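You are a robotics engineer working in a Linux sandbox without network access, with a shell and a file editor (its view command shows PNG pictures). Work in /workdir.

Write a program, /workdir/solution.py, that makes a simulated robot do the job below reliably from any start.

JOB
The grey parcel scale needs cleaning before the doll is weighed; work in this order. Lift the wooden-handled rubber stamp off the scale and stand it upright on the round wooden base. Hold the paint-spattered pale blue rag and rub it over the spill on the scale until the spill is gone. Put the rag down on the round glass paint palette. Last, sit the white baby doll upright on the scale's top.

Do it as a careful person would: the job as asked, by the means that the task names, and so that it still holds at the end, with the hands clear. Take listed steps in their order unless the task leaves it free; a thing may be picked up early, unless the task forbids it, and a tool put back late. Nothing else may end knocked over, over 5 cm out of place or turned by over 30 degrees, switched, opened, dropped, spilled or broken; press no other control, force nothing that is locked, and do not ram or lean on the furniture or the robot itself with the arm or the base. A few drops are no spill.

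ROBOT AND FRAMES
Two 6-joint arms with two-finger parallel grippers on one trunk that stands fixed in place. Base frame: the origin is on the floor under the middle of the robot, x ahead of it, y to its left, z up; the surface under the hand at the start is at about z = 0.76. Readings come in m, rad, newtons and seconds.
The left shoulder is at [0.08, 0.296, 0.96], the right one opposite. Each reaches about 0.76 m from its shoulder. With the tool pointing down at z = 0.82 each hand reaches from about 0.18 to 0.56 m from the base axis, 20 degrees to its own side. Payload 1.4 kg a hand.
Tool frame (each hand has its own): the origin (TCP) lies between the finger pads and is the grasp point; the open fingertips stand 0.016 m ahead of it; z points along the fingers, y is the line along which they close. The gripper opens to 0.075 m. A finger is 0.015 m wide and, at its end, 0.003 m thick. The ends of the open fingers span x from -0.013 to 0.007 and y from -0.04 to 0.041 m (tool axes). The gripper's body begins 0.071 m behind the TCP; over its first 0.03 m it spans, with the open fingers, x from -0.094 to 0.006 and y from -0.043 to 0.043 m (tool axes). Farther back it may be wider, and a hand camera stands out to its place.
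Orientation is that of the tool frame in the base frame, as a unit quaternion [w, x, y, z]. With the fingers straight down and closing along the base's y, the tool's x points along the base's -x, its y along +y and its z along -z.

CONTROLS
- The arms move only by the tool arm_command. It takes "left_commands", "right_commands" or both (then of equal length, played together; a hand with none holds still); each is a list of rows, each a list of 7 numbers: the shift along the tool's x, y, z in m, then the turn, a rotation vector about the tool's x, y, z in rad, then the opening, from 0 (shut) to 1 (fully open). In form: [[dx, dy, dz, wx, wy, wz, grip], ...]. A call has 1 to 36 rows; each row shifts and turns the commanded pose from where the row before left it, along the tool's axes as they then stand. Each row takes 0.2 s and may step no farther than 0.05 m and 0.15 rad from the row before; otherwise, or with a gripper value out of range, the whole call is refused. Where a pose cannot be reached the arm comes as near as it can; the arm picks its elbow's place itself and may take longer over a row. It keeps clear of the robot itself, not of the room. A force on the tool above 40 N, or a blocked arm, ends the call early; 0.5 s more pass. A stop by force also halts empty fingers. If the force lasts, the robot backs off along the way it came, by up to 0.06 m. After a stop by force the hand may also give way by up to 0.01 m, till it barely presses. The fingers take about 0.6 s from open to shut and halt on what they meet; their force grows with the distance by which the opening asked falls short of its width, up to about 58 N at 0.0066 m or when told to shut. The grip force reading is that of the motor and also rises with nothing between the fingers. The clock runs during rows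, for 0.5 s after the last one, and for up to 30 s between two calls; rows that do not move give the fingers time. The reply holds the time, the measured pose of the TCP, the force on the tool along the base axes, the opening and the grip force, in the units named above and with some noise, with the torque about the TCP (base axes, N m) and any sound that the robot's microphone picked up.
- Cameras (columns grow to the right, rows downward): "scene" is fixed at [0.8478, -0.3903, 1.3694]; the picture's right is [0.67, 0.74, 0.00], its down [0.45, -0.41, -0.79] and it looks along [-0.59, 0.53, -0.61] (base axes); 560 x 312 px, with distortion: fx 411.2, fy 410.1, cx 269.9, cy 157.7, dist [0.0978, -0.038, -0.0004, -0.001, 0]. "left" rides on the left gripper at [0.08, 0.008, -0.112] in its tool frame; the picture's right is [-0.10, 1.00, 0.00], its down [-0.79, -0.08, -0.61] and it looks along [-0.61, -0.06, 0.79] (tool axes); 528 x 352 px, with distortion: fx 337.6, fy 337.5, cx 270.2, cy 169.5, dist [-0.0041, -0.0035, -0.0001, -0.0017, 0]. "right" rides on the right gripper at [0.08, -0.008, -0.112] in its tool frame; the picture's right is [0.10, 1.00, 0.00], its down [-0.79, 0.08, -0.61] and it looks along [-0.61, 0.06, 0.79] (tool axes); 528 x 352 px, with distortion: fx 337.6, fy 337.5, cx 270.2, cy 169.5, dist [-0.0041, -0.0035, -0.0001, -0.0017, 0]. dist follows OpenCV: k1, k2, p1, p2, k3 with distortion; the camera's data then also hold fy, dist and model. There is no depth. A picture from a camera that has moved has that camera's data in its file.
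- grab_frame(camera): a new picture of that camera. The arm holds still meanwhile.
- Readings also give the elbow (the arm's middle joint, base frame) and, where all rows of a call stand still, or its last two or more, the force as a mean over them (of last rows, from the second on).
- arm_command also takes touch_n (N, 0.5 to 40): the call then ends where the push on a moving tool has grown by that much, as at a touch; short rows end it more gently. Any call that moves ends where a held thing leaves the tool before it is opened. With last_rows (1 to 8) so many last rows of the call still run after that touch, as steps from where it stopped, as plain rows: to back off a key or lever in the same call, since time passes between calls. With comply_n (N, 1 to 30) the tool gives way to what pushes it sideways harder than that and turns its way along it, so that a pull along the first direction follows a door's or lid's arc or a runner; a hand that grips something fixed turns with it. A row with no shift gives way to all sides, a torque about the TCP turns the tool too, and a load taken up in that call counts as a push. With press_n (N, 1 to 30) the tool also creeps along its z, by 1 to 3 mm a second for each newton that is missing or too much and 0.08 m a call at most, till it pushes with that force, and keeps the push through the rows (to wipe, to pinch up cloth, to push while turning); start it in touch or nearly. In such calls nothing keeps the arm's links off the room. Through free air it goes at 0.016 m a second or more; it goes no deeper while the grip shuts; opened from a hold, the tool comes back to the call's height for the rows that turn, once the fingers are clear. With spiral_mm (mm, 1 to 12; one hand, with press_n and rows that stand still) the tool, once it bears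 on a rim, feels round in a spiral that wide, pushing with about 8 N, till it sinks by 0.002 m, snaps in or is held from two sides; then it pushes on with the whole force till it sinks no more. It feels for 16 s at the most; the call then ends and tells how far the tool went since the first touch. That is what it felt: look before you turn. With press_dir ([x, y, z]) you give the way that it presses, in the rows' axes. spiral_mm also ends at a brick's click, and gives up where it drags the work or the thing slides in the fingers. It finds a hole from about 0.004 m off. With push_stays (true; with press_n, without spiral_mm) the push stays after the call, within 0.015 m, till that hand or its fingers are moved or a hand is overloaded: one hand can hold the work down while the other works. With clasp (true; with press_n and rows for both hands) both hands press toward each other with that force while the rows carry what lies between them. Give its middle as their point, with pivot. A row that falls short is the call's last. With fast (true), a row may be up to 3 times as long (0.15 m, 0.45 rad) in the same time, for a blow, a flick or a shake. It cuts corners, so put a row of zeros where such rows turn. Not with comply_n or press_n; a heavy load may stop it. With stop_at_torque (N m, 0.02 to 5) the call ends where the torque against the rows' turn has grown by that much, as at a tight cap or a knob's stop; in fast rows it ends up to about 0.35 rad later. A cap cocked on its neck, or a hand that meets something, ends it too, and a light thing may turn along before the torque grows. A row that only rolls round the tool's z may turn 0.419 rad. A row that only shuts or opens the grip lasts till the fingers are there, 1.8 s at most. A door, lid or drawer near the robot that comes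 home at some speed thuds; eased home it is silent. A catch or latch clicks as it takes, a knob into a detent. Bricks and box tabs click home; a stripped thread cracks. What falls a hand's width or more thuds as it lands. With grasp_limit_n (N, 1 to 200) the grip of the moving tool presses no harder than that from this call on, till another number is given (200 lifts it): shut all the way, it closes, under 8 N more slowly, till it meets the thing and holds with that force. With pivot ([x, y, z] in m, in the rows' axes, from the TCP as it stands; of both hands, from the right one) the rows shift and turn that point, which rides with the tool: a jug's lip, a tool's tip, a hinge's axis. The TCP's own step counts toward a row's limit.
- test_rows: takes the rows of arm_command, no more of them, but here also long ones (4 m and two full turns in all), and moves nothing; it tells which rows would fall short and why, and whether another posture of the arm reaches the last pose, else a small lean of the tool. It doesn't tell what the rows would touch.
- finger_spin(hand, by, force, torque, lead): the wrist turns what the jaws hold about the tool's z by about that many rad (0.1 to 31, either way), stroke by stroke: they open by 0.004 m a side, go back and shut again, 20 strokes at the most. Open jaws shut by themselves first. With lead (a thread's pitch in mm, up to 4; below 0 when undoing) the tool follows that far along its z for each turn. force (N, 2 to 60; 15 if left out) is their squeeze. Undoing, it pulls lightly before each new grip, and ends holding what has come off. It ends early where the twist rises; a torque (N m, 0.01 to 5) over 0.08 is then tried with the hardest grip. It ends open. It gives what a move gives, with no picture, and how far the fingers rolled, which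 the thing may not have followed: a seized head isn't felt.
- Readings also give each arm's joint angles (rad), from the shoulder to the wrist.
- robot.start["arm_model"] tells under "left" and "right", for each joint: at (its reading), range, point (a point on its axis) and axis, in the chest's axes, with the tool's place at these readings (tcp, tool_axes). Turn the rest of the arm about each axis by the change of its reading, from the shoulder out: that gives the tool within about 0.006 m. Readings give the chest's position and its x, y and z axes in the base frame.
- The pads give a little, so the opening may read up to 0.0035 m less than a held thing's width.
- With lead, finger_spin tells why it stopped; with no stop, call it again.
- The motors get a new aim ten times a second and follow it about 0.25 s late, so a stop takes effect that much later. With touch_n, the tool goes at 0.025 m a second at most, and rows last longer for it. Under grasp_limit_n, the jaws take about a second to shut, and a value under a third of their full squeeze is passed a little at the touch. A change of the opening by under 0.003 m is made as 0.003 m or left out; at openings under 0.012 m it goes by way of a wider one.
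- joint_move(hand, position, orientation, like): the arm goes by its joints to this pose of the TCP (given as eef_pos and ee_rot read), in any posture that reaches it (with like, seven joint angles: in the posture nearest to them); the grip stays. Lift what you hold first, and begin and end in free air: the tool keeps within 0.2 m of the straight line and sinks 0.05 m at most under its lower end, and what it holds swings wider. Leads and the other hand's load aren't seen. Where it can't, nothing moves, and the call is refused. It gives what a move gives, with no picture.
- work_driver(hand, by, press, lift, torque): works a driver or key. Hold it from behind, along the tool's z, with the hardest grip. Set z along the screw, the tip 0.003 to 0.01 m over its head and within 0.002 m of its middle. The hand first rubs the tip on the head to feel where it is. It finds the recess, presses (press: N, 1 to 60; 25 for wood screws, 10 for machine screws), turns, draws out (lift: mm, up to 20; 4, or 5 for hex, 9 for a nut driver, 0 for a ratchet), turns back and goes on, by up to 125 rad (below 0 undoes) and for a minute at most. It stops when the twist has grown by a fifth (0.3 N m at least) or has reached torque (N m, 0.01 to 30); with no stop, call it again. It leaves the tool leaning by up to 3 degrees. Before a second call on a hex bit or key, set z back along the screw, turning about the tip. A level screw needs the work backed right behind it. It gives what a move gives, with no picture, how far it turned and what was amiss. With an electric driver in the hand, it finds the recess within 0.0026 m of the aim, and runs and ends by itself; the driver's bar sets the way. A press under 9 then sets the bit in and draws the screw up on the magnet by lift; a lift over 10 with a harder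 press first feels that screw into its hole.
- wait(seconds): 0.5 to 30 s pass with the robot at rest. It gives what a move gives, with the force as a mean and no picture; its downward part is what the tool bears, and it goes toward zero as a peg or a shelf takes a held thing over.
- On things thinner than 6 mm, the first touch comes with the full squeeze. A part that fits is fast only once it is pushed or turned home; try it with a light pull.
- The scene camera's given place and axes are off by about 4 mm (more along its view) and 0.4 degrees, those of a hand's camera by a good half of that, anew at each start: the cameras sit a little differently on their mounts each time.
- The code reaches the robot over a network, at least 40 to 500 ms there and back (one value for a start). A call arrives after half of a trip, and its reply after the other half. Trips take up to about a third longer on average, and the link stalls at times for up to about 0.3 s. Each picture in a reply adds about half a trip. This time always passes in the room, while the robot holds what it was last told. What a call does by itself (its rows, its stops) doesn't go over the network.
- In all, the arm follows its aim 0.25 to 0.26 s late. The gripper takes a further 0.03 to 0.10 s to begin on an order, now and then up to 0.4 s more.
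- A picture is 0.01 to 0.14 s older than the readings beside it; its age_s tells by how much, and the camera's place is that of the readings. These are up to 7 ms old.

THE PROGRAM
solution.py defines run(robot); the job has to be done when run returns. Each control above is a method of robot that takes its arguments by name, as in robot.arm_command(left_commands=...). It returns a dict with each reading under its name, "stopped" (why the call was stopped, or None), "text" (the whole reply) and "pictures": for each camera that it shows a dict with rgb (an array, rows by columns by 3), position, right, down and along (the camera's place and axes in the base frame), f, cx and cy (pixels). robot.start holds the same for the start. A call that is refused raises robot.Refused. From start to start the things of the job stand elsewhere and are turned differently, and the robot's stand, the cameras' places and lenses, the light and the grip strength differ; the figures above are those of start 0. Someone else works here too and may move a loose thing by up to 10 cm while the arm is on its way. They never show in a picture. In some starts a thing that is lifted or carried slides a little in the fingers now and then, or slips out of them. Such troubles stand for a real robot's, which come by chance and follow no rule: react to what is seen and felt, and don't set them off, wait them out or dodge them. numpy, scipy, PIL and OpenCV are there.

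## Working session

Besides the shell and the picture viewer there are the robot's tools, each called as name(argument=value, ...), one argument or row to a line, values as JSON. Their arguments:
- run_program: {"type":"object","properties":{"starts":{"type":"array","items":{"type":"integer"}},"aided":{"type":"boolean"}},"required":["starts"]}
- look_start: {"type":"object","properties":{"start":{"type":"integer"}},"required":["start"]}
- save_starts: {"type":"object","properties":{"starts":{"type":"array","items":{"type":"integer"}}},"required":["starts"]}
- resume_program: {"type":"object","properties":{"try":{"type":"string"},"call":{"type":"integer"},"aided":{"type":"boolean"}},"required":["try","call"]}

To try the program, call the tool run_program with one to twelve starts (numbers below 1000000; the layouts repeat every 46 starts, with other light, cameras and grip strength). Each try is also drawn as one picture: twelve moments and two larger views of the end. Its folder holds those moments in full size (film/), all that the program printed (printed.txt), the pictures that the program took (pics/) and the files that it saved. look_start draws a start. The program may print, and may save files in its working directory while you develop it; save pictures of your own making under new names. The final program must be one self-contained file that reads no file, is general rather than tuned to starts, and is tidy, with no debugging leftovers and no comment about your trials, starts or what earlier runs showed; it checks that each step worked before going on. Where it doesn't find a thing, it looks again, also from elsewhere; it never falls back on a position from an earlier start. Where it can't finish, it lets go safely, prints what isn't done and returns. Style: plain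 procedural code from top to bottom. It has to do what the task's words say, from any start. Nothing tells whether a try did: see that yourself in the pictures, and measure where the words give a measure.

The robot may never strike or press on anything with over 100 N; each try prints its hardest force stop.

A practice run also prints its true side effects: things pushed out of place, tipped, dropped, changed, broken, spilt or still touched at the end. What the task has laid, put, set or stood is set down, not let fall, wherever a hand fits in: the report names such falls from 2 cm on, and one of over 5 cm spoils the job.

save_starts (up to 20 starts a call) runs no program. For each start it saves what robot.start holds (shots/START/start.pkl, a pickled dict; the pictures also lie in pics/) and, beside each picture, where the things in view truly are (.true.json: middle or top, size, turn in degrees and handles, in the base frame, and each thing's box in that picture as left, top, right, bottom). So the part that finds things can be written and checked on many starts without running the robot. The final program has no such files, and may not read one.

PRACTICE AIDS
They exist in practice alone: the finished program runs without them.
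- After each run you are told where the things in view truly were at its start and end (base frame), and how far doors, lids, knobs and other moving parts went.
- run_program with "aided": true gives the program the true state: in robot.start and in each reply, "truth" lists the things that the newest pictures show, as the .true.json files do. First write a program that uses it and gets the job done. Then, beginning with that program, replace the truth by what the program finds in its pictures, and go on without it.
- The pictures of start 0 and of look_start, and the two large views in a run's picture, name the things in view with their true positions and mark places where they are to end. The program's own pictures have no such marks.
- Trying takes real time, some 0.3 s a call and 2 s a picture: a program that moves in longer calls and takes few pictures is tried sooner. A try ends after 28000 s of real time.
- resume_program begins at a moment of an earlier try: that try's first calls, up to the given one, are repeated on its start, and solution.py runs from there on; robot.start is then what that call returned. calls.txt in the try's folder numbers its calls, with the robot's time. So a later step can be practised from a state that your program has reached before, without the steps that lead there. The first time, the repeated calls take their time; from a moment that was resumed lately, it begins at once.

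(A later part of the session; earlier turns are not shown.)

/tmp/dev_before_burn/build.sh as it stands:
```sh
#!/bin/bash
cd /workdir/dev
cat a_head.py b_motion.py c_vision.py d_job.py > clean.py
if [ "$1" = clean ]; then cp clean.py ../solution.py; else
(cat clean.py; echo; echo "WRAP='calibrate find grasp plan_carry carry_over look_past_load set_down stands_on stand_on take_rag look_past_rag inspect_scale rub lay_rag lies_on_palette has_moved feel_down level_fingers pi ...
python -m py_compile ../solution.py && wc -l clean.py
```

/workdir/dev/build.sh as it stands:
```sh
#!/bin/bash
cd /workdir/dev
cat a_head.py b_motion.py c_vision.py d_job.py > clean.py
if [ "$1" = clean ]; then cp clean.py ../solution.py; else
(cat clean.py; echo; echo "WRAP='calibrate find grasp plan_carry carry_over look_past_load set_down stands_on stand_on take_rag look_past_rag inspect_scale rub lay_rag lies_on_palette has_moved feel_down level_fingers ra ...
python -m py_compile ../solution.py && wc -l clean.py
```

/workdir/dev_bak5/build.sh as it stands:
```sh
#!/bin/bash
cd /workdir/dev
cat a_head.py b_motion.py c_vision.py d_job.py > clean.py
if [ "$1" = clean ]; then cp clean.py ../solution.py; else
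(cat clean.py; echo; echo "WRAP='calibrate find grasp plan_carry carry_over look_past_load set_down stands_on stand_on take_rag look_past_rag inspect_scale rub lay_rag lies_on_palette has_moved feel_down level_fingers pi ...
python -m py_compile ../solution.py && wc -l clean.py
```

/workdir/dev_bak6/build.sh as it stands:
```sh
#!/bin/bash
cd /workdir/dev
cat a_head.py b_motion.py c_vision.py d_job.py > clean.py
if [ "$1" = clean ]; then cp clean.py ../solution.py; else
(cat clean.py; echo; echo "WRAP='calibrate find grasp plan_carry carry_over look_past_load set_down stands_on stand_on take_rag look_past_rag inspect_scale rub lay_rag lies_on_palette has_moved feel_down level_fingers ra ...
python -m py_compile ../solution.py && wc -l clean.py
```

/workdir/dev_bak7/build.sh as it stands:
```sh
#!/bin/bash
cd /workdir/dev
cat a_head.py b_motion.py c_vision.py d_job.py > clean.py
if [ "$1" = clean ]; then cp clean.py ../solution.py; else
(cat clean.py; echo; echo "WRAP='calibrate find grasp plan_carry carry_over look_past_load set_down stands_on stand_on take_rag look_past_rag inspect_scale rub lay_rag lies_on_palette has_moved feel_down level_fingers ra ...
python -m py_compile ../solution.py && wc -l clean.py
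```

```bash
cd /workdir/runs; awk '$1>74 && $1<115' 065_start37/log.txt | cut -c1-220; echo; awk '$1>64 && $1<215' 065_start23/log.txt | grep -E "grasp|spot stamp" | cut -c1-200 | head -50
```

```text
  74.6 DROP 0 [0.382, 0.108, 0.86] ball [0.363, 0.093, 0.839] tilt 0 toward 0.0
  74.6 > find base right
  77.3  spot base #15 right [0.579, -0.105, 0.774, 0.056] r [0.82] other 0.11 shift [0 1 1] err [  5 -10   8] 0.2s
  77.3 < find view 
  77.3 > find stamp right
  79.8  spot stamp #16 right [0.373, 0.103, 0.832, 0.0] r [0.99] other None shift [ -9  -5 -16] err [10 10 -7] 0.5s
  79.8 < find view 
  79.8 > plan_carry right stamp base
  79.8 < plan_carry (0.489,<(3, 3)>) tcp [0.292, -0.008, 0.978] op 0.075 0.1 Fz -0.2
  79.8 > grasp right stamp <(3, 3)>
  83.3  spot stamp #17 right [0.364, 0.098, 0.845, -0.0] r [1.0] other None shift [-9 -4 13] err [1 5 6] 1.2s
  85.4  spot stamp #18 right [0.363, 0.1, 0.845, 0.0] r [0.94] other None shift [-1  1  0] err [0 7 6] 0.6s
  88.7  spot stamp #19 right [0.362, 0.1, 0.846, 0.0] r [0.83] other 0.43 shift [-1  0  1] err [-1  7  7] 0.7s
  92.6 < grasp True tcp [0.363, 0.101, 0.843] op 0.03 28.5 Fz 1.8 rubber stamp:[0.364, 0.093, 0.817] tilt 0 baby doll:[0.392, -0.143, 0.795] tilt 0
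  95.8 MOVED baby doll [ 0.392 -0.143  0.795] -> [ 0.4   -0.176  0.786] 110.0 84
 103.3 MOVED rubber stamp [ 0.561 -0.067  0.855] -> [0.527 0.001 0.776] 121.0 89
 107.5 MOVED baby doll [ 0.4   -0.176  0.786] -> [ 0.364 -0.212  0.787] 128.0 84
 113.4 DROP 1 [0.558, -0.083, 0.876] ball [0.509, -0.011, 0.776] tilt 89 toward 0.59
 113.4 > stand_on right stamp base 0.025
 113.4  > find base right

  73.8   spot stamp #18 right [0.454, 0.05, 0.81, -0.0] r [0.92] other 0.61 shift [ 76 -38 -27] err [-22 -15  22] 0.4s
  75.5   spot stamp #19 right [0.457, 0.055, 0.81, 0.0] r [0.88] other None shift [3 5 0] err [-19 -10  22] 0.5s
  75.5  > grasp right stamp <(3, 3)>
  79.3   spot stamp #20 right [0.456, 0.069, 0.805, -0.0] r [0.73] other 0.48 shift [-1 14 -5] err [-20   4  17] 0.6s
  81.8   spot stamp #21 right [0.441, 0.067, 0.809, 0.0] r [0.59] other 0.37 shift [-15  -1   5] err [-35   2  21] 0.7s
  84.5   spot stamp #22 right [0.454, 0.072, 0.801, -0.0] r [0.7] other 0.53 shift [13  5 -8] err [-22   7  13] 0.7s
  87.3   spot stamp #23 right [0.443, 0.067, 0.809, -0.0] r [0.59] other 0.4 shift [-11  -5   7] err [-33   2  21] 0.6s
  95.9  < grasp False tcp [0.441, 0.066, 0.801] op 0.0 31.3 Fz 0.3 rubber stamp:[0.456, 0.059, 0.783] tilt 77 baby doll:[0.33, -0.121, 0.795] tilt 0
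 103.8   spot stamp #27 right [0.457, 0.056, 0.81, 0.0] r [0.88] other None shift [ 14 -11   1] err [-19  -9  22] 1.0s
 103.8  > grasp right stamp <(3, 3)>
 107.7   spot stamp #28 right [0.455, 0.068, 0.805, 0.0] r [0.73] other 0.47 shift [-2 13 -5] err [-21   3  17] 0.6s
 110.8   spot stamp #29 right [0.443, 0.066, 0.808, -0.0] r [0.6] other 0.37 shift [-12  -2   3] err [-33   1  20] 0.7s
 113.4   spot stamp #30 right [0.448, 0.069, 0.804, 0.0] r [0.67] other 0.37 shift [ 5  3 -4] err [-28   4  16] 0.6s
 116.0   spot stamp #31 right [0.442, 0.067, 0.808, 0.0] r [0.61] other 0.34 shift [-6 -2  4] err [-34   2  20] 0.9s
 123.9  < grasp False tcp [0.441, 0.069, 0.806] op 0.0 28.9 Fz 0.5 rubber stamp:[0.455, 0.059, 0.783] tilt 77 baby doll:[0.33, -0.121, 0.795] tilt 0
 131.9   spot stamp #35 right [0.456, 0.056, 0.81, 0.0] r [0.88] other None shift [ 15 -11   2] err [-20  -9  22] 0.4s
 131.9  > grasp right stamp <(3, 3)>
 135.7   spot stamp #36 right [0.455, 0.068, 0.805, -0.0] r [0.73] other 0.46 shift [-1 13 -5] err [-21   3  17] 0.5s
 137.9   spot stamp #37 right [0.442, 0.066, 0.808, -0.0] r [0.6] other 0.37 shift [-13  -2   4] err [-34   1  20] 0.6s
 140.5   spot stamp #38 right [0.447, 0.069, 0.805, 0.0] r [0.66] other 0.4 shift [ 5  3 -4] err [-29   4  17] 0.5s
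 143.0   spot stamp #39 right [0.443, 0.066, 0.808, -0.0] r [0.61] other 0.35 shift [-4 -3  3] err [-33   1  20] 0.6s
 151.5  < grasp False tcp [0.444, 0.068, 0.803] op 0.0 30.1 Fz 1.5 rubber stamp:[0.455, 0.059, 0.783] tilt 77 baby doll:[0.33, -0.121, 0.795] tilt 0
 159.4   spot stamp #43 right [0.457, 0.056, 0.81, 0.0] r [0.89] other None shift [ 13 -10   2] err [-19  -9  22] 0.4s
 159.4  > grasp right stamp <(3, 3)>
 163.2   spot stamp #44 right [0.455, 0.068, 0.805, -0.0] r [0.72] other 0.52 shift [-2 12 -5] err [-21   3  17] 0.5s
 166.2   spot stamp #45 right [0.446, 0.068, 0.806, 0.0] r [0.64] other 0.52 shift [-8  0  1] err [-30   3  18] 0.6s
 168.7   spot stamp #46 right [0.442, 0.068, 0.808, -0.0] r [0.63] other 0.39 shift [-5  0  3] err [-34   3  20] 0.6s
 177.3  < grasp False tcp [0.442, 0.069, 0.805] op 0.0 29.0 Fz 0.8 rubber stamp:[0.455, 0.059, 0.783] tilt 77 baby doll:[0.33, -0.121, 0.795] tilt 0
 185.2   spot stamp #50 right [0.456, 0.057, 0.81, -0.0] r [0.88] other None shift [ 15 -11   1] err [-20  -8  22] 0.4s
 185.2  > grasp right stamp <(3, 3)>
 189.0   spot stamp #51 right [0.455, 0.068, 0.805, -0.0] r [0.73] other 0.45 shift [-1 11 -5] err [-21   3  17] 0.6s
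 192.4   spot stamp #52 right [0.444, 0.067, 0.808, -0.0] r [0.64] other 0.49 shift [-11  -1   3] err [-32   2  20] 0.5s
 194.9   spot stamp #53 right [0.454, 0.071, 0.801, 0.0] r [0.69] other 0.49 shift [10  5 -7] err [-22   6  13] 0.7s
 207.1  < grasp False tcp [0.455, 0.074, 0.796] op 0.0 0.0 Fz 0.5 rubber stamp:[0.459, 0.064, 0.776] tilt 89 baby doll:[0.33, -0.121, 0.795] tilt 0
```

View /workdir/runs/065_start37/film.png

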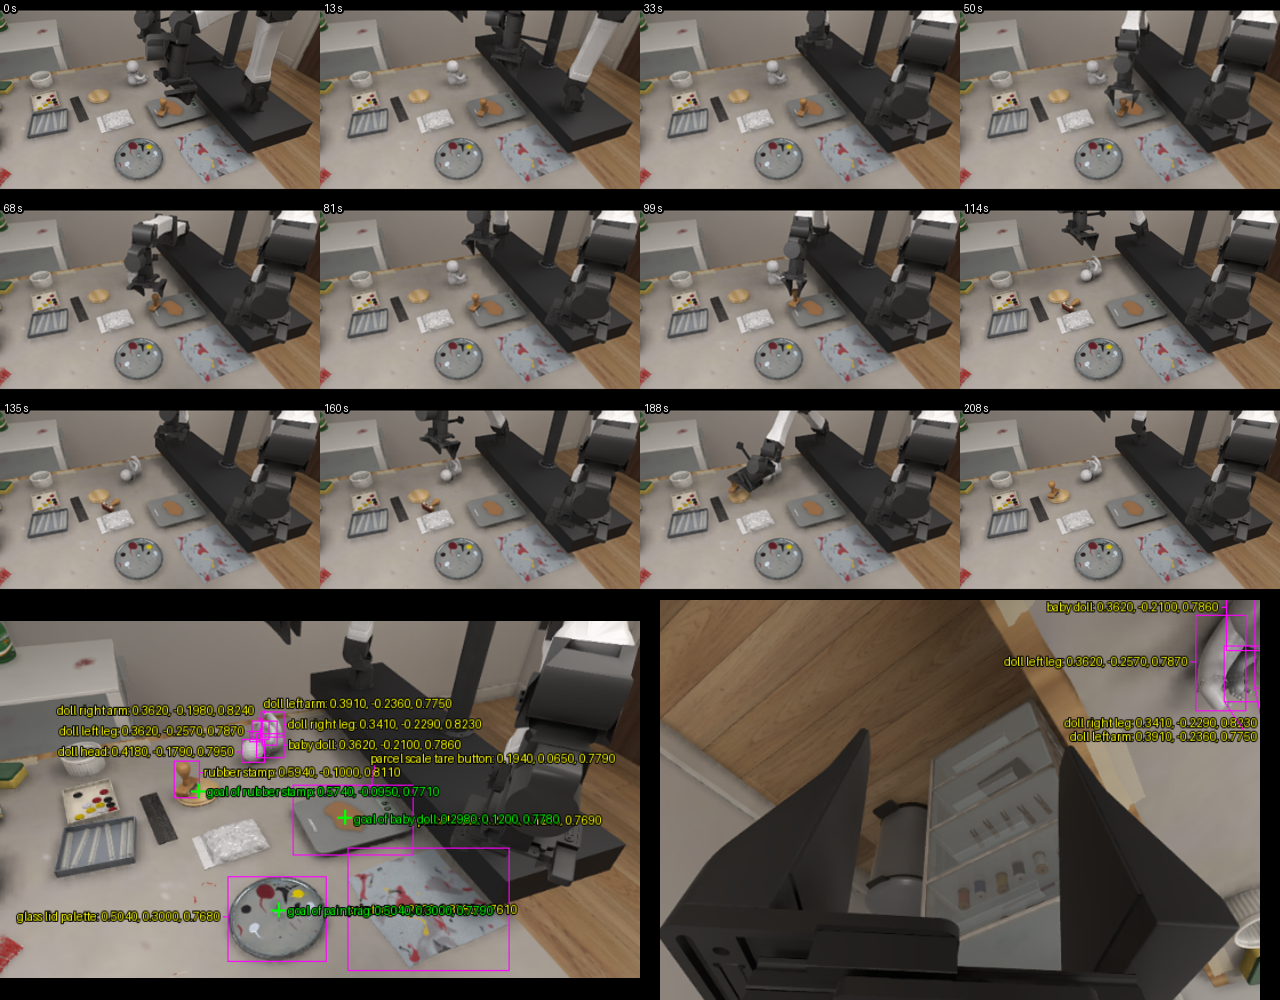

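```bash
cd /workdir/dev; ./build.sh f_top_d.py
```

```text
1249 clean.py
```

run_program(
  starts=[2,7,12,17,22,28,33,41],
  aided=true,
)

```text
start 2: the program ran to its end; ended at 393 s after 412 calls; force stops 0; side effects: none; picture: runs/066_start2/film.png
truly, at the start (base frame, m): rubber stamp middle [0.433, 0.107, 0.817], turned -140.0 degrees; display base top [0.647, -0.09, 0.771], turned -123.0 degrees; paint rag middle [0.353, 0.358, 0.761], its own corners [[0.243, 0.451, 0.761], [0.258, 0.254, 0.761], [0.456, 0.268, 0.761], [0.441, 0.465, 0.761]], 100% lying open; glass lid palette middle [0.585, 0.366, 0.768], turned 14.0 degrees; baby doll middle [0.287, -0.089, 0.795], turned 123.0 degrees; parcel scale pan top [0.398, 0.12, 0.778], turned -90.0 degrees; doll head middle [0.285, -0.09, 0.86], turned to -0.0 degrees (shut 0.0, open 90.0); doll right arm middle [0.253, -0.07, 0.805], turned to -0.0 degrees (shut 0.0, open 60.0); doll left arm middle [0.29, -0.128, 0.805], turned to -0.0 degrees (shut 0.0, open 60.0); doll right leg middle [0.247, -0.085, 0.771], turned to -0.0 degrees (shut 0.0, open 80.0); doll left leg middle [0.275, -0.127, 0.771], turned to -0.0 degrees (shut 0.0, open 80.0); parcel scale tare button middle [0.294, 0.065, 0.779], slid to -0.0 (shut 0.0, open 0.002); parcel scale middle [0.38, 0.12, 0.769], turned -90.0 degrees; silicone finger cap middle [0.548, 0.507, 0.767], turned 161.0 degrees; silicone finger cap middle [0.6, 0.523, 0.767], turned -137.0 degrees; display base middle [0.647, -0.09, 0.766], turned -123.0 degrees
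truly, at the end (base frame, m): rubber stamp middle [0.648, -0.096, 0.811], turned -150.0 degrees; display base top [0.647, -0.09, 0.771], turned -123.0 degrees; paint rag middle [0.353, 0.358, 0.761], its own corners [[0.243, 0.451, 0.761], [0.258, 0.254, 0.761], [0.456, 0.268, 0.761], [0.441, 0.465, 0.761]], 100% lying open; glass lid palette middle [0.585, 0.366, 0.768], turned 14.0 degrees; baby doll middle [0.372, 0.103, 0.813], turned 62.0 degrees; parcel scale pan top [0.398, 0.12, 0.778], turned -90.0 degrees; doll right arm middle [0.372, 0.142, 0.823], turned to -0.0 degrees (shut 0.0, open 60.0); doll right leg middle [0.356, 0.14, 0.789], turned to 0.0 degrees (shut 0.0, open 80.0); doll head middle [0.37, 0.103, 0.878], turned to 1.6 degrees (shut 0.0, open 90.0); silicone finger cap middle [0.548, 0.507, 0.767], turned 161.0 degrees; doll left leg middle [0.332, 0.095, 0.789], turned to 0.0 degrees (shut 0.0, open 80.0); doll left arm middle [0.339, 0.081, 0.823], turned to -0.0 degrees (shut 0.0, open 60.0); parcel scale middle [0.38, 0.12, 0.769], turned -90.0 degrees; parcel scale tare button middle [0.294, 0.065, 0.779], slid to -0.0 (shut 0.0, open 0.002); silicone finger cap middle [0.6, 0.523, 0.767], turned -137.0 degrees
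truly, parts that move: doll head turns from 0 (shut) to 90 (open) degrees: -0 at the start, -0 to 2.6 on the way, 1.6 at the end; doll right arm turns from 0 (shut) to 60 (open) degrees: -0 at the start, -0 to -0 on the way, -0 at the end; doll left arm turns from 0 (shut) to 60 (open) degrees: -0 at the start, -0 to -0 on the way, -0 at the end; doll right leg turns from 0 (shut) to 80 (open) degrees: -0 at the start, -0 to 0.3 on the way, 0 at the end; doll left leg turns from 0 (shut) to 80 (open) degrees: -0 at the start, -0 to -0 on the way, 0 at the end; parcel scale tare button slides from 0 (shut) to 2 (open) mm: -0 at the start, -0 to -0 on the way, -0 at the end

start 7: the program ran to its end; ended at 253 s after 215 calls; force stops 0; side effects: none; picture: runs/066_start7/film.png
truly, at the start (base frame, m): rubber stamp middle [0.509, 0.059, 0.817], turned 3.0 degrees; display base top [0.555, -0.183, 0.771], turned -66.0 degrees; paint rag middle [0.403, 0.308, 0.761], its own corners [[0.293, 0.401, 0.761], [0.308, 0.204, 0.761], [0.506, 0.218, 0.761], [0.491, 0.415, 0.761]], 100% lying open; glass lid palette middle [0.641, 0.302, 0.768], turned 89.0 degrees; baby doll middle [0.325, -0.243, 0.795], turned -10.0 degrees; parcel scale pan top [0.448, 0.07, 0.778], turned -90.0 degrees; doll head middle [0.325, -0.241, 0.86], turned to 0.0 degrees (shut 0.0, open 90.0); doll left arm middle [0.294, -0.219, 0.805], turned to -0.0 degrees (shut 0.0, open 60.0); parcel scale tare button middle [0.344, 0.015, 0.779], slid to -0.0 (shut 0.0, open 0.002); doll right arm middle [0.362, -0.231, 0.805], turned to -0.0 degrees (shut 0.0, open 60.0); doll left leg middle [0.305, -0.208, 0.771], turned to -0.0 degrees (shut 0.0, open 80.0); doll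 right leg middle [0.356, -0.217, 0.771], turned to -0.0 degrees (shut 0.0, open 80.0); parcel scale middle [0.43, 0.07, 0.769], turned -90.0 degrees; display base middle [0.555, -0.183, 0.766], turned -66.0 degrees; moss bag middle [0.679, 0.04, 0.77]
truly, at the end (base frame, m): rubber stamp middle [0.551, -0.181, 0.811], turned -23.0 degrees; display base top [0.555, -0.183, 0.771], turned -66.0 degrees; paint rag middle [0.403, 0.308, 0.761], its own corners [[0.293, 0.401, 0.761], [0.308, 0.204, 0.761], [0.506, 0.218, 0.761], [0.491, 0.415, 0.761]], 100% lying open; glass lid palette middle [0.641, 0.302, 0.768], turned 89.0 degrees; baby doll middle [0.453, 0.035, 0.813], turned 21.0 degrees; parcel scale pan top [0.448, 0.07, 0.778], turned -90.0 degrees; silicone finger cap middle [0.598, 0.457, 0.767], turned 161.0 degrees
truly, parts that move: doll head turns from 0 (shut) to 90 (open) degrees: 0 at the start, -10.8 to 0.2 on the way, -10.8 at the end; doll left arm turns from 0 (shut) to 60 (open) degrees: -0 at the start, -0 to -0 on the way, -0 at the end; parcel scale tare button slides from 0 (shut) to 2 (open) mm: -0 at the start, -0 to -0 on the way, -0 at the end; doll right arm turns from 0 (shut) to 60 (open) degrees: -0 at the start, -0 to -0 on the way, -0 at the end; doll left leg turns from 0 (shut) to 80 (open) degrees: -0 at the start, -0 to -0 on the way, 0 at the end; doll right leg turns from 0 (shut) to 80 (open) degrees: -0 at the start, -0 to -0 on the way, -0 at the end

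start 12: the program ran to its end; ended at 394 s after 290 calls; force stops 0; side effects: none; picture: runs/066_start12/film.png
truly, at the start (base frame, m): rubber stamp middle [0.381, 0.123, 0.817], turned 68.0 degrees; display base top [0.588, -0.044, 0.771], turned 18.0 degrees; paint rag middle [0.303, 0.358, 0.761], its own corners [[0.193, 0.451, 0.761], [0.208, 0.254, 0.761], [0.406, 0.268, 0.761], [0.391, 0.465, 0.761]], 100% lying open; glass lid palette middle [0.545, 0.357, 0.768], turned -96.0 degrees; baby doll middle [0.283, -0.184, 0.795], turned 134.0 degrees; parcel scale pan top [0.348, 0.12, 0.778], turned -90.0 degrees; doll head middle [0.281, -0.185, 0.86], turned to -0.0 degrees (shut 0.0, open 90.0); doll right arm middle [0.246, -0.172, 0.805], turned to -0.0 degrees (shut 0.0, open 60.0); parcel scale tare button middle [0.244, 0.065, 0.779], slid to -0.0 (shut 0.0, open 0.002); doll left arm middle [0.294, -0.222, 0.805], turned to -0.0 degrees (shut 0.0, open 60.0); doll right leg middle [0.243, -0.187, 0.771], turned to -0.0 degrees (shut 0.0, open 80.0); parcel scale middle [0.33, 0.12, 0.769], turned -90.0 degrees; silicone finger cap middle [0.498, 0.507, 0.767], turned 161.0 degrees; doll left leg middle [0.278, -0.224, 0.771], turned to -0.0 degrees (shut 0.0, open 80.0); moss bag middle [0.579, 0.09, 0.77]; display base middle [0.588, -0.044, 0.766], turned 18.0 degrees
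truly, at the end (base frame, m): rubber stamp middle [0.592, -0.043, 0.811], turned 41.0 degrees; display base top [0.588, -0.044, 0.771], turned 18.0 degrees; paint rag middle [0.303, 0.358, 0.761], its own corners [[0.193, 0.451, 0.761], [0.208, 0.254, 0.761], [0.406, 0.268, 0.761], [0.391, 0.465, 0.761]], 100% lying open; glass lid palette middle [0.545, 0.357, 0.768], turned -96.0 degrees; baby doll middle [0.36, 0.119, 0.813], turned 171.0 degrees; parcel scale pan top [0.347, 0.12, 0.778], turned -90.0 degrees; silicone finger cap middle [0.498, 0.507, 0.767], turned 161.0 degrees; doll head middle [0.36, 0.117, 0.878], turned to 3.9 degrees (shut 0.0, open 90.0); doll right arm middle [0.323, 0.106, 0.823], turned to -0.0 degrees (shut 0.0, open 60.0); parcel scale middle [0.329, 0.12, 0.769], turned -90.0 degrees; doll left arm middle [0.392, 0.095, 0.823], turned to -0.0 degrees (shut 0.0, open 60.0); parcel scale tare button middle [0.243, 0.065, 0.779], slid to -0.0 (shut 0.0, open 0.002); doll left leg middle [0.381, 0.084, 0.789], turned to 0.0 degrees (shut 0.0, open 80.0)
truly, parts that move: doll head turns from 0 (shut) to 90 (open) degrees: -0 at the start, -0 to 4 on the way, 3.9 at the end; doll right arm turns from 0 (shut) to 60 (open) degrees: -0 at the start, -0 to -0 on the way, -0 at the end; parcel scale tare button slides from 0 (shut) to 2 (open) mm: -0 at the start, -0 to -0 on the way, -0 at the end; doll left arm turns from 0 (shut) to 60 (open) degrees: -0 at the start, -0 to -0 on the way, -0 at the end; doll right leg turns from 0 (shut) to 80 (open) degrees: -0 at the start, -0 to 0.8 on the way, 0 at the end; doll left leg turns from 0 (shut) to 80 (open) degrees: -0 at the start, -0 to 0.2 on the way, 0 at the end

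start 17: the program ran to its end; ended at 240 s after 241 calls; force stops 0; side effects: none; picture: runs/066_start17/film.png
truly, at the start (base frame, m): rubber stamp middle [0.339, 0.131, 0.817], turned 94.0 degrees; display base top [0.524, -0.14, 0.771], turned 81.0 degrees; paint rag middle [0.253, 0.358, 0.761], its own corners [[0.143, 0.451, 0.761], [0.158, 0.254, 0.761], [0.356, 0.268, 0.761], [0.341, 0.465, 0.761]], 100% lying open; glass lid palette middle [0.495, 0.369, 0.768], turned -13.0 degrees; baby doll middle [0.357, -0.217, 0.795], turned -52.0 degrees; parcel scale pan top [0.298, 0.12, 0.778], turned -90.0 degrees; doll head middle [0.359, -0.216, 0.86], turned to -0.0 degrees (shut 0.0, open 90.0); doll left arm middle [0.35, -0.178, 0.805], turned to -0.0 degrees (shut 0.0, open 60.0); doll left leg middle [0.366, -0.178, 0.771], turned to -0.0 degrees (shut 0.0, open 80.0); parcel scale middle [0.28, 0.12, 0.769], turned -90.0 degrees; doll right arm middle [0.393, -0.233, 0.805], turned to -0.0 degrees (shut 0.0, open 60.0); silicone finger cap middle [0.448, 0.507, 0.767], turned 161.0 degrees; doll right leg middle [0.397, -0.218, 0.771], turned to 0.0 degrees (shut 0.0, open 80.0); silicone finger cap middle [0.5, 0.523, 0.767], turned -137.0 degrees; display base middle [0.524, -0.14, 0.766], turned 81.0 degrees; moss bag middle [0.529, 0.09, 0.77]
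truly, at the end (base frame, m): rubber stamp middle [0.516, -0.144, 0.811], turned 40.0 degrees; paint rag middle [0.253, 0.358, 0.761], its own corners [[0.143, 0.451, 0.761], [0.158, 0.254, 0.761], [0.356, 0.268, 0.761], [0.341, 0.465, 0.761]], 100% lying open; glass lid palette middle [0.495, 0.369, 0.768], turned -13.0 degrees; baby doll middle [0.301, 0.119, 0.813], turned 144.0 degrees; parcel scale pan top [0.298, 0.12, 0.778], turned -90.0 degrees; silicone finger cap middle [0.448, 0.507, 0.767], turned 161.0 degrees; doll head middle [0.3, 0.117, 0.878], turned to -2.3 degrees (shut 0.0, open 90.0); doll right arm middle [0.262, 0.124, 0.823], turned to -0.0 degrees (shut 0.0, open 60.0); silicone finger cap middle [0.5, 0.523, 0.767], turned -137.0 degrees; doll right leg middle [0.262, 0.108, 0.789], turned to 0.0 degrees (shut 0.0, open 80.0); parcel scale middle [0.28, 0.12, 0.769], turned -90.0 degrees; silicone finger cap middle [0.53, 0.601, 0.767], turned -161.0 degrees; doll left leg middle [0.304, 0.079, 0.789], turned to 0.0 degrees (shut 0.0, open 80.0); glue gun trigger middle [0.563, 0.649, 0.777], turned to -0.0 degrees (shut 0.0, open 17.0)
truly, parts that move: doll head turns from 0 (shut) to 90 (open) degrees: -0 at the start, -2.5 to -0 on the way, -2.3 at the end; doll left arm turns from 0 (shut) to 60 (open) degrees: -0 at the start, -0 to -0 on the way, -0 at the end; doll left leg turns from 0 (shut) to 80 (open) degrees: -0 at the start, -0 to -0 on the way, 0 at the end; doll right arm turns from 0 (shut) to 60 (open) degrees: -0 at the start, -0 to -0 on the way, -0 at the end; doll right leg turns from 0 (shut) to 80 (open) degrees: 0 at the start, 0 to 0 on the way, 0 at the end; glue gun trigger turns from 0 (shut) to 17 (open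) degrees: -0 at the start, -0 to -0 on the way, -0 at the end; parcel scale tare button slides from 0 (shut) to 2 (open) mm: -0 at the start, -0 to -0 on the way, -0 at the end

start 22: the program ran to its end; ended at 320 s after 272 calls; force stops 0; side effects: none; picture: runs/066_start22/film.png
truly, at the start (base frame, m): rubber stamp middle [0.343, 0.119, 0.817], turned -97.0 degrees; display base top [0.546, -0.043, 0.771], turned -42.0 degrees; paint rag middle [0.253, 0.358, 0.761], its own corners [[0.143, 0.451, 0.761], [0.158, 0.254, 0.761], [0.356, 0.268, 0.761], [0.341, 0.465, 0.761]], 100% lying open; glass lid palette middle [0.52, 0.313, 0.768], turned 87.0 degrees; baby doll middle [0.244, -0.174, 0.795], turned -171.0 degrees; parcel scale pan top [0.298, 0.12, 0.778], turned -90.0 degrees; doll head middle [0.244, -0.176, 0.86], turned to 0.0 degrees (shut 0.0, open 90.0); doll left arm middle [0.281, -0.187, 0.805], turned to -0.0 degrees (shut 0.0, open 60.0); doll right arm middle [0.213, -0.198, 0.805], turned to -0.0 degrees (shut 0.0, open 60.0); parcel scale tare button middle [0.194, 0.065, 0.779], slid to -0.0 (shut 0.0, open 0.002); parcel scale middle [0.28, 0.12, 0.769], turned -90.0 degrees; display base middle [0.546, -0.043, 0.766], turned -42.0 degrees; moss bag middle [0.529, 0.09, 0.77]; silicone finger cap middle [0.448, 0.507, 0.767], turned 161.0 degrees; silicone finger cap middle [0.5, 0.523, 0.767], turned -137.0 degrees
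truly, at the end (base frame, m): rubber stamp middle [0.546, -0.041, 0.811], turned -124.0 degrees; display base top [0.546, -0.043, 0.771], turned -42.0 degrees; paint rag middle [0.253, 0.358, 0.761], its own corners [[0.143, 0.451, 0.761], [0.158, 0.254, 0.761], [0.356, 0.268, 0.761], [0.341, 0.465, 0.761]], 100% lying open; glass lid palette middle [0.52, 0.313, 0.768], turned 87.0 degrees; baby doll middle [0.305, 0.133, 0.813], turned -49.0 degrees; doll left arm middle [0.296, 0.172, 0.823], turned to -0.0 degrees (shut 0.0, open 60.0); doll head middle [0.307, 0.135, 0.878], turned to 0.1 degrees (shut 0.0, open 90.0); doll left leg middle [0.312, 0.173, 0.789], turned to 0.0 degrees (shut 0.0, open 80.0); doll right arm middle [0.342, 0.119, 0.823], turned to -0.0 degrees (shut 0.0, open 60.0); doll right leg middle [0.345, 0.134, 0.789], turned to 0.0 degrees (shut 0.0, open 80.0); parcel scale middle [0.28, 0.12, 0.769], turned -90.0 degrees
truly, parts that move: doll head turns from 0 (shut) to 90 (open) degrees: 0 at the start, 0 to 0.2 on the way, 0.1 at the end; doll left arm turns from 0 (shut) to 60 (open) degrees: -0 at the start, -0 to -0 on the way, -0 at the end; doll right arm turns from 0 (shut) to 60 (open) degrees: -0 at the start, -0 to -0 on the way, -0 at the end; parcel scale tare button slides from 0 (shut) to 2 (open) mm: -0 at the start, -0 to -0 on the way, -0 at the end; glue gun trigger turns from 0 (shut) to 17 (open) degrees: -0 at the start, -0 to -0 on the way, -0 at the end; doll left leg turns from 0 (shut) to 80 (open) degrees: -0 at the start, -0 to -0 on the way, 0 at the end; doll right leg turns from 0 (shut) to 80 (open) degrees: 0 at the start, 0 to 0 on the way, 0 at the end

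start 28: the program ran to its end; ended at 195 s after 194 calls; force stops 0; side effects: none; picture: runs/066_start28/film.png
truly, at the start (base frame, m): rubber stamp middle [0.342, 0.085, 0.817], turned 108.0 degrees; display base top [0.445, -0.134, 0.771], turned -94.0 degrees; paint rag middle [0.253, 0.308, 0.761], its own corners [[0.143, 0.401, 0.761], [0.158, 0.204, 0.761], [0.356, 0.218, 0.761], [0.341, 0.415, 0.761]], 100% lying open; glass lid palette middle [0.452, 0.292, 0.768], turned 178.0 degrees; baby doll middle [0.212, -0.187, 0.795], turned -23.0 degrees; parcel scale pan top [0.298, 0.07, 0.778], turned -90.0 degrees; doll head middle [0.212, -0.185, 0.86], turned to 0.0 degrees (shut 0.0, open 90.0); doll right arm middle [0.251, -0.184, 0.805], turned to -0.0 degrees (shut 0.0, open 60.0); doll left arm middle [0.187, -0.157, 0.805], turned to -0.0 degrees (shut 0.0, open 60.0); parcel scale tare button middle [0.194, 0.015, 0.779], slid to -0.0 (shut 0.0, open 0.002); doll right leg middle [0.247, -0.168, 0.771], turned to -0.0 degrees (shut 0.0, open 80.0); doll left leg middle [0.2, -0.148, 0.771], turned to -0.0 degrees (shut 0.0, open 80.0); parcel scale middle [0.28, 0.07, 0.769], turned -90.0 degrees; display base middle [0.445, -0.134, 0.766], turned -94.0 degrees; silicone finger cap middle [0.448, 0.457, 0.767], turned 161.0 degrees; moss bag middle [0.529, 0.04, 0.77]
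truly, at the end (base frame, m): rubber stamp middle [0.442, -0.132, 0.811], turned 79.0 degrees; display base top [0.445, -0.134, 0.771], turned -94.0 degrees; paint rag middle [0.253, 0.308, 0.761], its own corners [[0.143, 0.401, 0.761], [0.158, 0.204, 0.761], [0.356, 0.218, 0.761], [0.341, 0.415, 0.761]], 100% lying open; glass lid palette middle [0.452, 0.292, 0.768], turned 178.0 degrees; baby doll middle [0.302, 0.068, 0.813], turned -91.0 degrees; doll head middle [0.304, 0.068, 0.878], turned to 0.9 degrees (shut 0.0, open 90.0); doll right arm middle [0.319, 0.033, 0.823], turned to -0.0 degrees (shut 0.0, open 60.0); doll right leg middle [0.332, 0.041, 0.789], turned to 0.0 degrees (shut 0.0, open 80.0); doll left arm middle [0.321, 0.102, 0.823], turned to -0.0 degrees (shut 0.0, open 60.0); doll left leg middle [0.333, 0.092, 0.789], turned to 0.0 degrees (shut 0.0, open 80.0); parcel scale middle [0.28, 0.07, 0.769], turned -90.0 degrees; display base middle [0.445, -0.134, 0.766], turned -94.0 degrees; parcel scale tare button middle [0.194, 0.015, 0.779], slid to -0.0 (shut 0.0, open 0.002); moss bag middle [0.529, 0.04, 0.77]; silicone finger cap middle [0.448, 0.457, 0.767], turned 161.0 degrees; glue trimming middle [0.602, 0.138, 0.761], its own corners [[0.588, 0.15, 0.761], [0.603, 0.132, 0.761], [0.614, 0.13, 0.761], [0.616, 0.137, 0.761]], 100% lying open
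truly, parts that move: doll head turns from 0 (shut) to 90 (open) degrees: 0 at the start, -0.3 to 0.9 on the way, 0.9 at the end; doll right arm turns from 0 (shut) to 60 (open) degrees: -0 at the start, -0 to -0 on the way, -0 at the end; doll left arm turns from 0 (shut) to 60 (open) degrees: -0 at the start, -0 to -0 on the way, -0 at the end; parcel scale tare button slides from 0 (shut) to 2 (open) mm: -0 at the start, -0 to -0 on the way, -0 at the end; doll right leg turns from 0 (shut) to 80 (open) degrees: -0 at the start, -0 to 0.5 on the way, 0 at the end; doll left leg turns from 0 (shut) to 80 (open) degrees: -0 at the start, -0 to 0.4 on the way, 0 at the end; glue gun trigger turns from 0 (shut) to 17 (open) degrees: -0 at the start, -0 to -0 on the way, -0 at the end

start 33: the program ran to its end; ended at 270 s after 229 calls; force stops 0; side effects: doll tipped; doll was dropped, not set down; picture: runs/066_start33/film.png
truly, at the start (base frame, m): rubber stamp middle [0.339, 0.083, 0.817], turned -34.0 degrees; display base top [0.473, -0.11, 0.771], turned 117.0 degrees; paint rag middle [0.253, 0.308, 0.761], its own corners [[0.143, 0.401, 0.761], [0.158, 0.204, 0.761], [0.356, 0.218, 0.761], [0.341, 0.415, 0.761]], 100% lying open; glass lid palette middle [0.491, 0.323, 0.768], turned -76.0 degrees; baby doll middle [0.317, -0.245, 0.795], turned 67.0 degrees; parcel scale pan top [0.298, 0.07, 0.778], turned -90.0 degrees; doll head middle [0.315, -0.244, 0.86], turned to -0.0 degrees (shut 0.0, open 90.0); doll right arm middle [0.314, -0.206, 0.805], turned to -0.0 degrees (shut 0.0, open 60.0); doll right leg middle [0.298, -0.209, 0.771], turned to -0.0 degrees (shut 0.0, open 80.0); display base middle [0.473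, -0.11, 0.766], turned 117.0 degrees; parcel scale tare button middle [0.194, 0.015, 0.779], slid to -0.0 (shut 0.0, open 0.002); parcel scale middle [0.28, 0.07, 0.769], turned -90.0 degrees; doll left arm middle [0.286, -0.27, 0.805], turned to -0.0 degrees (shut 0.0, open 60.0); doll left leg middle [0.278, -0.256, 0.771], turned to -0.0 degrees (shut 0.0, open 80.0); moss bag middle [0.529, 0.04, 0.77]; yarn comb middle [0.67, -0.09, 0.762], turned -82.0 degrees
truly, at the end (base frame, m): rubber stamp middle [0.468, -0.112, 0.811], turned -29.0 degrees; display base top [0.474, -0.111, 0.771], turned 117.0 degrees; paint rag middle [0.253, 0.308, 0.761], its own corners [[0.143, 0.401, 0.761], [0.158, 0.204, 0.761], [0.356, 0.218, 0.761], [0.341, 0.415, 0.761]], 100% lying open; glass lid palette middle [0.491, 0.323, 0.768], turned -76.0 degrees; baby doll middle [0.426, 0.011, 0.787], turned 67.0 degrees; parcel scale pan top [0.298, 0.07, 0.778], turned -90.0 degrees; silicone finger cap middle [0.448, 0.457, 0.767], turned 161.0 degrees; parcel scale middle [0.28, 0.07, 0.769], turned -90.0 degrees
truly, parts that move: doll head turns from 0 (shut) to 90 (open) degrees: -0 at the start, -0.7 to -0 on the way, -0.7 at the end; doll right arm turns from 0 (shut) to 60 (open) degrees: -0 at the start, -0 to -0 on the way, 0 at the end; doll right leg turns from 0 (shut) to 80 (open) degrees: -0 at the start, -0 to -0 on the way, 0 at the end; parcel scale tare button slides from 0 (shut) to 2 (open) mm: -0 at the start, -0 to -0 on the way, -0 at the end; doll left arm turns from 0 (shut) to 60 (open) degrees: -0 at the start, -0 to -0 on the way, -0 at the end; doll left leg turns from 0 (shut) to 80 (open) degrees: -0 at the start, -0 to -0 on the way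, 0 at the end; glue gun trigger turns from 0 (shut) to 17 (open) degrees: -0 at the start, -0 to -0 on the way, -0 at the end

start 41: the program ran to its end; ended at 454 s after 508 calls; force stops 0; side effects: none; picture: runs/066_start41/film.png
truly, at the start (base frame, m): rubber stamp middle [0.41, 0.104, 0.817], turned 82.0 degrees; display base top [0.461, -0.085, 0.771], turned -15.0 degrees; paint rag middle [0.303, 0.358, 0.761], its own corners [[0.193, 0.451, 0.761], [0.208, 0.254, 0.761], [0.406, 0.268, 0.761], [0.391, 0.465, 0.761]], 100% lying open; glass lid palette middle [0.524, 0.335, 0.768], turned 64.0 degrees; baby doll middle [0.247, -0.066, 0.795], turned -172.0 degrees; parcel scale pan top [0.348, 0.12, 0.778], turned -90.0 degrees; doll head middle [0.247, -0.068, 0.86], turned to -0.0 degrees (shut 0.0, open 90.0); doll left arm middle [0.284, -0.08, 0.805], turned to -0.0 degrees (shut 0.0, open 60.0); doll left leg middle [0.276, -0.093, 0.771], turned to 0.0 degrees (shut 0.0, open 80.0); parcel scale tare button middle [0.244, 0.065, 0.779], slid to -0.0 (shut 0.0, open 0.002); parcel scale middle [0.33, 0.12, 0.769], turned -90.0 degrees; display base middle [0.461, -0.085, 0.766], turned -15.0 degrees; moss bag middle [0.579, 0.09, 0.77]; silicone finger cap middle [0.498, 0.507, 0.767], turned 161.0 degrees
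truly, at the end (base frame, m): rubber stamp middle [0.462, -0.088, 0.811], turned 61.0 degrees; display base top [0.461, -0.085, 0.771], turned -15.0 degrees; paint rag middle [0.302, 0.358, 0.761], its own corners [[0.193, 0.452, 0.761], [0.206, 0.255, 0.761], [0.404, 0.267, 0.761], [0.391, 0.464, 0.761]], 100% lying open; glass lid palette middle [0.524, 0.335, 0.768], turned 64.0 degrees; baby doll middle [0.35, 0.118, 0.813], turned 170.0 degrees; parcel scale pan top [0.348, 0.12, 0.778], turned -90.0 degrees; doll head middle [0.35, 0.116, 0.878], turned to 7.5 degrees (shut 0.0, open 90.0); doll right arm middle [0.313, 0.106, 0.823], turned to -0.0 degrees (shut 0.0, open 60.0); parcel scale middle [0.33, 0.12, 0.769], turned -90.0 degrees; doll left arm middle [0.381, 0.093, 0.823], turned to -0.0 degrees (shut 0.0, open 60.0); parcel scale tare button middle [0.244, 0.065, 0.779], slid to -0.0 (shut 0.0, open 0.002); doll left leg middle [0.37, 0.082, 0.789], turned to 0.0 degrees (shut 0.0, open 80.0)
truly, parts that move: doll head turns from 0 (shut) to 90 (open) degrees: -0 at the start, -0 to 7.5 on the way, 7.5 at the end; doll left arm turns from 0 (shut) to 60 (open) degrees: -0 at the start, -0 to -0 on the way, -0 at the end; doll left leg turns from 0 (shut) to 80 (open) degrees: 0 at the start, 0 to 0 on the way, 0 at the end; parcel scale tare button slides from 0 (shut) to 2 (open) mm: -0 at the start, -0 to -0 on the way, -0 at the end; doll right arm turns from 0 (shut) to 60 (open) degrees: -0 at the start, -0 to -0 on the way, -0 at the end; doll right leg turns from 0 (shut) to 80 (open) degrees: 0 at the start, 0 to 0 on the way, 0 at the end; glue gun trigger turns from 0 (shut) to 17 (open) degrees: -0 at the start, -0 to -0 on the way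, -0 at the end
```

```bash
cd /workdir/runs; for s in 2 7 12 17 22 28 33 41; do echo "== $s"; grep -E "DROP|STOP|plan_raising|raise_fallen|SEATED|FINAL|SOUND|body_heading [0-9-]" 066_start$s/log.txt | grep -v "> " | cut -c1-170; grep -E "MOVED" 066_start$s/log.txt | grep -v doll | cut -c1-150 | head -5; done
```

```text
== 2
  94.6 DROP 0 [0.31, -0.049, 0.911] ball [0.311, -0.106, 0.86] tilt 0 toward 0.79
 127.2 DROP 1 [0.349, -0.043, 0.914] ball [0.319, 0.073, 0.822] tilt 63 toward -1.46
 176.7  < body_heading 4.363 tcp [0.262, -0.088, 0.973] op 0.0748 0.0 Fz -0.9
 176.7  < plan_raising None tcp [0.262, -0.088, 0.973] op 0.0748 0.0 Fz -0.9
 176.7 < raise_fallen False tcp [0.262, -0.088, 0.973] op 0.0748 0.0 Fz -0.9
 190.8  < body_heading 4.800 tcp [0.192, 0.134, 0.978] op 0.075 0.1 Fz -2.3
 190.8  < plan_raising (<(3, 3)>,[0.402, 0.123, 0.928],<(3, 3)>) tcp [0.192, 0.134, 0.978] op 0.075 0.1 Fz -2.3
 218.7 < raise_fallen True tcp [0.404, 0.127, 0.958] op 0.075 0.1 Fz 0.1
 324.7 < raise_fallen False tcp [0.295, -0.429, 0.97] op 0.0748 0.0 Fz 0.4
 338.9  < body_heading 4.102 tcp [0.334, 0.251, 0.975] op 0.075 0.0 Fz 1.8
 338.9  < plan_raising (<(3, 3)>,[0.404, 0.12, 0.928],<(3, 3)>) tcp [0.334, 0.251, 0.975] op 0.075 0.0 Fz 1.8
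 381.1 < raise_fallen True tcp [0.342, 0.093, 0.98] op 0.0746 0.1 Fz -2.8
 388.1 SEATED True
 393.0 FINAL [0.372, 0.103, 0.813] 0 [0.404 0.12  0.778]
== 7
 112.3 DROP 0 [0.351, -0.18, 0.91] ball [0.455, -0.336, 0.794] tilt 85 toward 2.02
 205.7  < body_heading 1.745 tcp [0.305, -0.377, 0.974] op 0.0746 0.1 Fz 0.1
 205.7  < plan_raising (<(3, 3)>,[0.447, 0.071, 0.928],<(3, 3)>) tcp [0.305, -0.377, 0.974] op 0.0746 0.1 Fz 0.1
 246.0 < raise_fallen True tcp [0.389, 0.081, 0.986] op 0.0747 0.1 Fz -4.7
 247.5 SEATED True
 252.5 FINAL [0.453, 0.035, 0.813] 0 [0.448 0.069 0.778]
== 12
 130.1 DROP 0 [0.292, -0.108, 0.907] ball [0.298, -0.165, 0.86] tilt 0 toward 0.79
 172.6 DROP 1 [0.33, 0.051, 0.908] ball [0.372, -0.001, 0.86] tilt 0 toward 1.57
 224.5 DROP 2 [0.363, 0.015, 0.909] ball [0.48, 0.084, 0.795] tilt 84 toward -2.06
 308.8 < raise_fallen False tcp [0.292, -0.428, 0.972] op 0.0746 0.0 Fz 2.4
 327.7  < body_heading 4.363 tcp [0.298, 0.129, 0.975] op 0.0749 0.0 Fz 1.3
 327.7  < plan_raising (<(3, 3)>,[0.343, 0.115, 0.928],<(3, 3)>) tcp [0.298, 0.129, 0.975] op 0.0749 0.0 Fz 1.3
 380.4 < raise_fallen True tcp [0.296, 0.081, 0.974] op 0.0749 0.0 Fz -3.8
 388.1 SEATED True
 393.6 FINAL [0.36, 0.119, 0.813] 0 [0.343 0.114 0.778]
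== 17
 108.1 DROP 0 [0.316, -0.015, 0.912] ball [0.321, -0.179, 0.793] tilt 85 toward 1.43
 152.2  < body_heading 1.222 tcp [0.207, -0.277, 0.975] op 0.0749 0.0 Fz 0.6
 152.2  < plan_raising (<(3, 3)>,[0.295, 0.115, 0.928],<(3, 3)>) tcp [0.207, -0.277, 0.975] op 0.0749 0.0 Fz 0.6
 194.5 < raise_fallen True tcp [0.267, 0.068, 0.978] op 0.0749 0.1 Fz -4.0
 234.5 SEATED True
 239.6 FINAL [0.301, 0.119, 0.813] 0 [0.295 0.115 0.778]
== 22
 115.2 DROP 0 [0.286, 0.079, 0.912] ball [0.337, 0.256, 0.788] tilt 104 toward -2.05
 250.3 < raise_fallen False tcp [0.291, -0.427, 0.976] op 0.0749 0.1 Fz 1.9
 265.4  < body_heading 4.363 tcp [0.198, 0.24, 0.975] op 0.0749 0.1 Fz -0.3
 265.4  < plan_raising (<(3, 3)>,[0.293, 0.117, 0.928],<(3, 3)>) tcp [0.198, 0.24, 0.975] op 0.0749 0.1 Fz -0.3
 306.2 < raise_fallen True tcp [0.26, 0.168, 0.977] op 0.0749 0.1 Fz -3.1
 313.7 SEATED True
 319.1 FINAL [0.305, 0.133, 0.813] 0 [0.292 0.119 0.778]
== 28
  98.5 DROP 0 [0.291, 0.003, 0.908] ball [0.232, -0.128, 0.795] tilt 84 toward 1.33
 153.8  < body_heading 1.484 tcp [0.192, -0.23, 0.975] op 0.075 0.1 Fz 0.1
 153.8  < plan_raising (<(3, 3)>,[0.303, 0.07, 0.928],<(3, 3)>) tcp [0.192, -0.23, 0.975] op 0.075 0.1 Fz 0.1
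 190.2 < raise_fallen True tcp [0.344, 0.027, 0.928] op 0.0747 0.0 Fz 0.5
 192.6 SEATED True
 194.7 FINAL [0.302, 0.068, 0.813] 0 [0.29  0.071 0.778]
== 33
 111.7 DROP 0 [0.319, -0.075, 0.908] ball [0.491, -0.026, 0.793] tilt 86 toward 3.08
 186.6 < raise_fallen False tcp [0.293, -0.428, 0.977] op 0.0749 0.0 Fz 1.8
 204.4  < body_heading 2.531 tcp [0.301, 0.074, 0.973] op 0.0749 0.1 Fz -1.2
 204.4  < plan_raising None tcp [0.301, 0.074, 0.973] op 0.0749 0.1 Fz -1.2
 204.4 < raise_fallen False tcp [0.301, 0.074, 0.973] op 0.0749 0.1 Fz -1.2
 219.9  < body_heading 2.443 tcp [0.346, -0.178, 0.975] op 0.0749 0.1 Fz 1.3
 219.9  < plan_raising (<(3, 3)>,[0.474, -0.01, 0.91],<(3, 3)>) tcp [0.346, -0.178, 0.975] op 0.0749 0.1 Fz 1.3
 249.3 < raise_fallen False tcp [0.485, -0.03, 0.847] op 0.0749 0.0 Fz -1.8
 266.4  < body_heading 2.443 tcp [0.303, 0.081, 0.973] op 0.0749 0.1 Fz -1.1
 266.4  < plan_raising None tcp [0.303, 0.081, 0.973] op 0.0749 0.1 Fz -1.1
 266.4 < raise_fallen False tcp [0.303, 0.081, 0.973] op 0.0749 0.1 Fz -1.1
 266.4 SEATED False
 270.0 FINAL [0.426, 0.011, 0.787] 86 [0.307 0.067 0.778]
 240.7   MOVED moss bag [0.53  0.043 0.77 ] -> [0.535 0.051 0.77 ] None None
== 41
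 143.2 DROP 0 [0.313, 0.037, 0.916] ball [0.311, 0.067, 0.878] tilt 0 toward 1.57
 198.6 DROP 1 [0.337, 0.098, 0.917] ball [0.302, 0.355, 0.795] tilt 84 toward -1.4
 294.7 < raise_fallen False tcp [0.292, -0.427, 0.975] op 0.0751 0.0 Fz 2.8
 322.6  < body_heading 5.061 tcp [0.21, 0.287, 0.976] op 0.0751 0.0 Fz 0.5
 322.6  < plan_raising (<(3, 3)>,[0.351, 0.117, 0.928],<(3, 3)>) tcp [0.21, 0.287, 0.976] op 0.0751 0.0 Fz 0.5
 366.6 < raise_fallen True tcp [0.304, 0.08, 0.973] op 0.0751 0.1 Fz -3.6
 446.1 SEATED True
 453.8 FINAL [0.35, 0.118, 0.813] 0 [0.352 0.117 0.778]
```

```bash
cd /workdir/dev; ./build.sh clean; awk 'length>120' clean.py; python -m pyflakes clean.py 2>/dev/null; cmp clean.py ../solution.py && cp ../solution.py ../solution_clean_v5.py; mkdir -p ../dev_bak10 && cp a_head.py b_motion.py c_vision.py d_job.py ../dev_bak10/; grep -n "open(\|pickle\|truth\|log(" ../solution.py; md5sum ../solution.py
```

```text
1249 clean.py
410:    logs = np.log(cv2.GaussianBlur(rgb, (0, 0), 0.8) + 3.0)
a54d06e0949f2e8140f4e0307c64bcc6  ../solution.py
```

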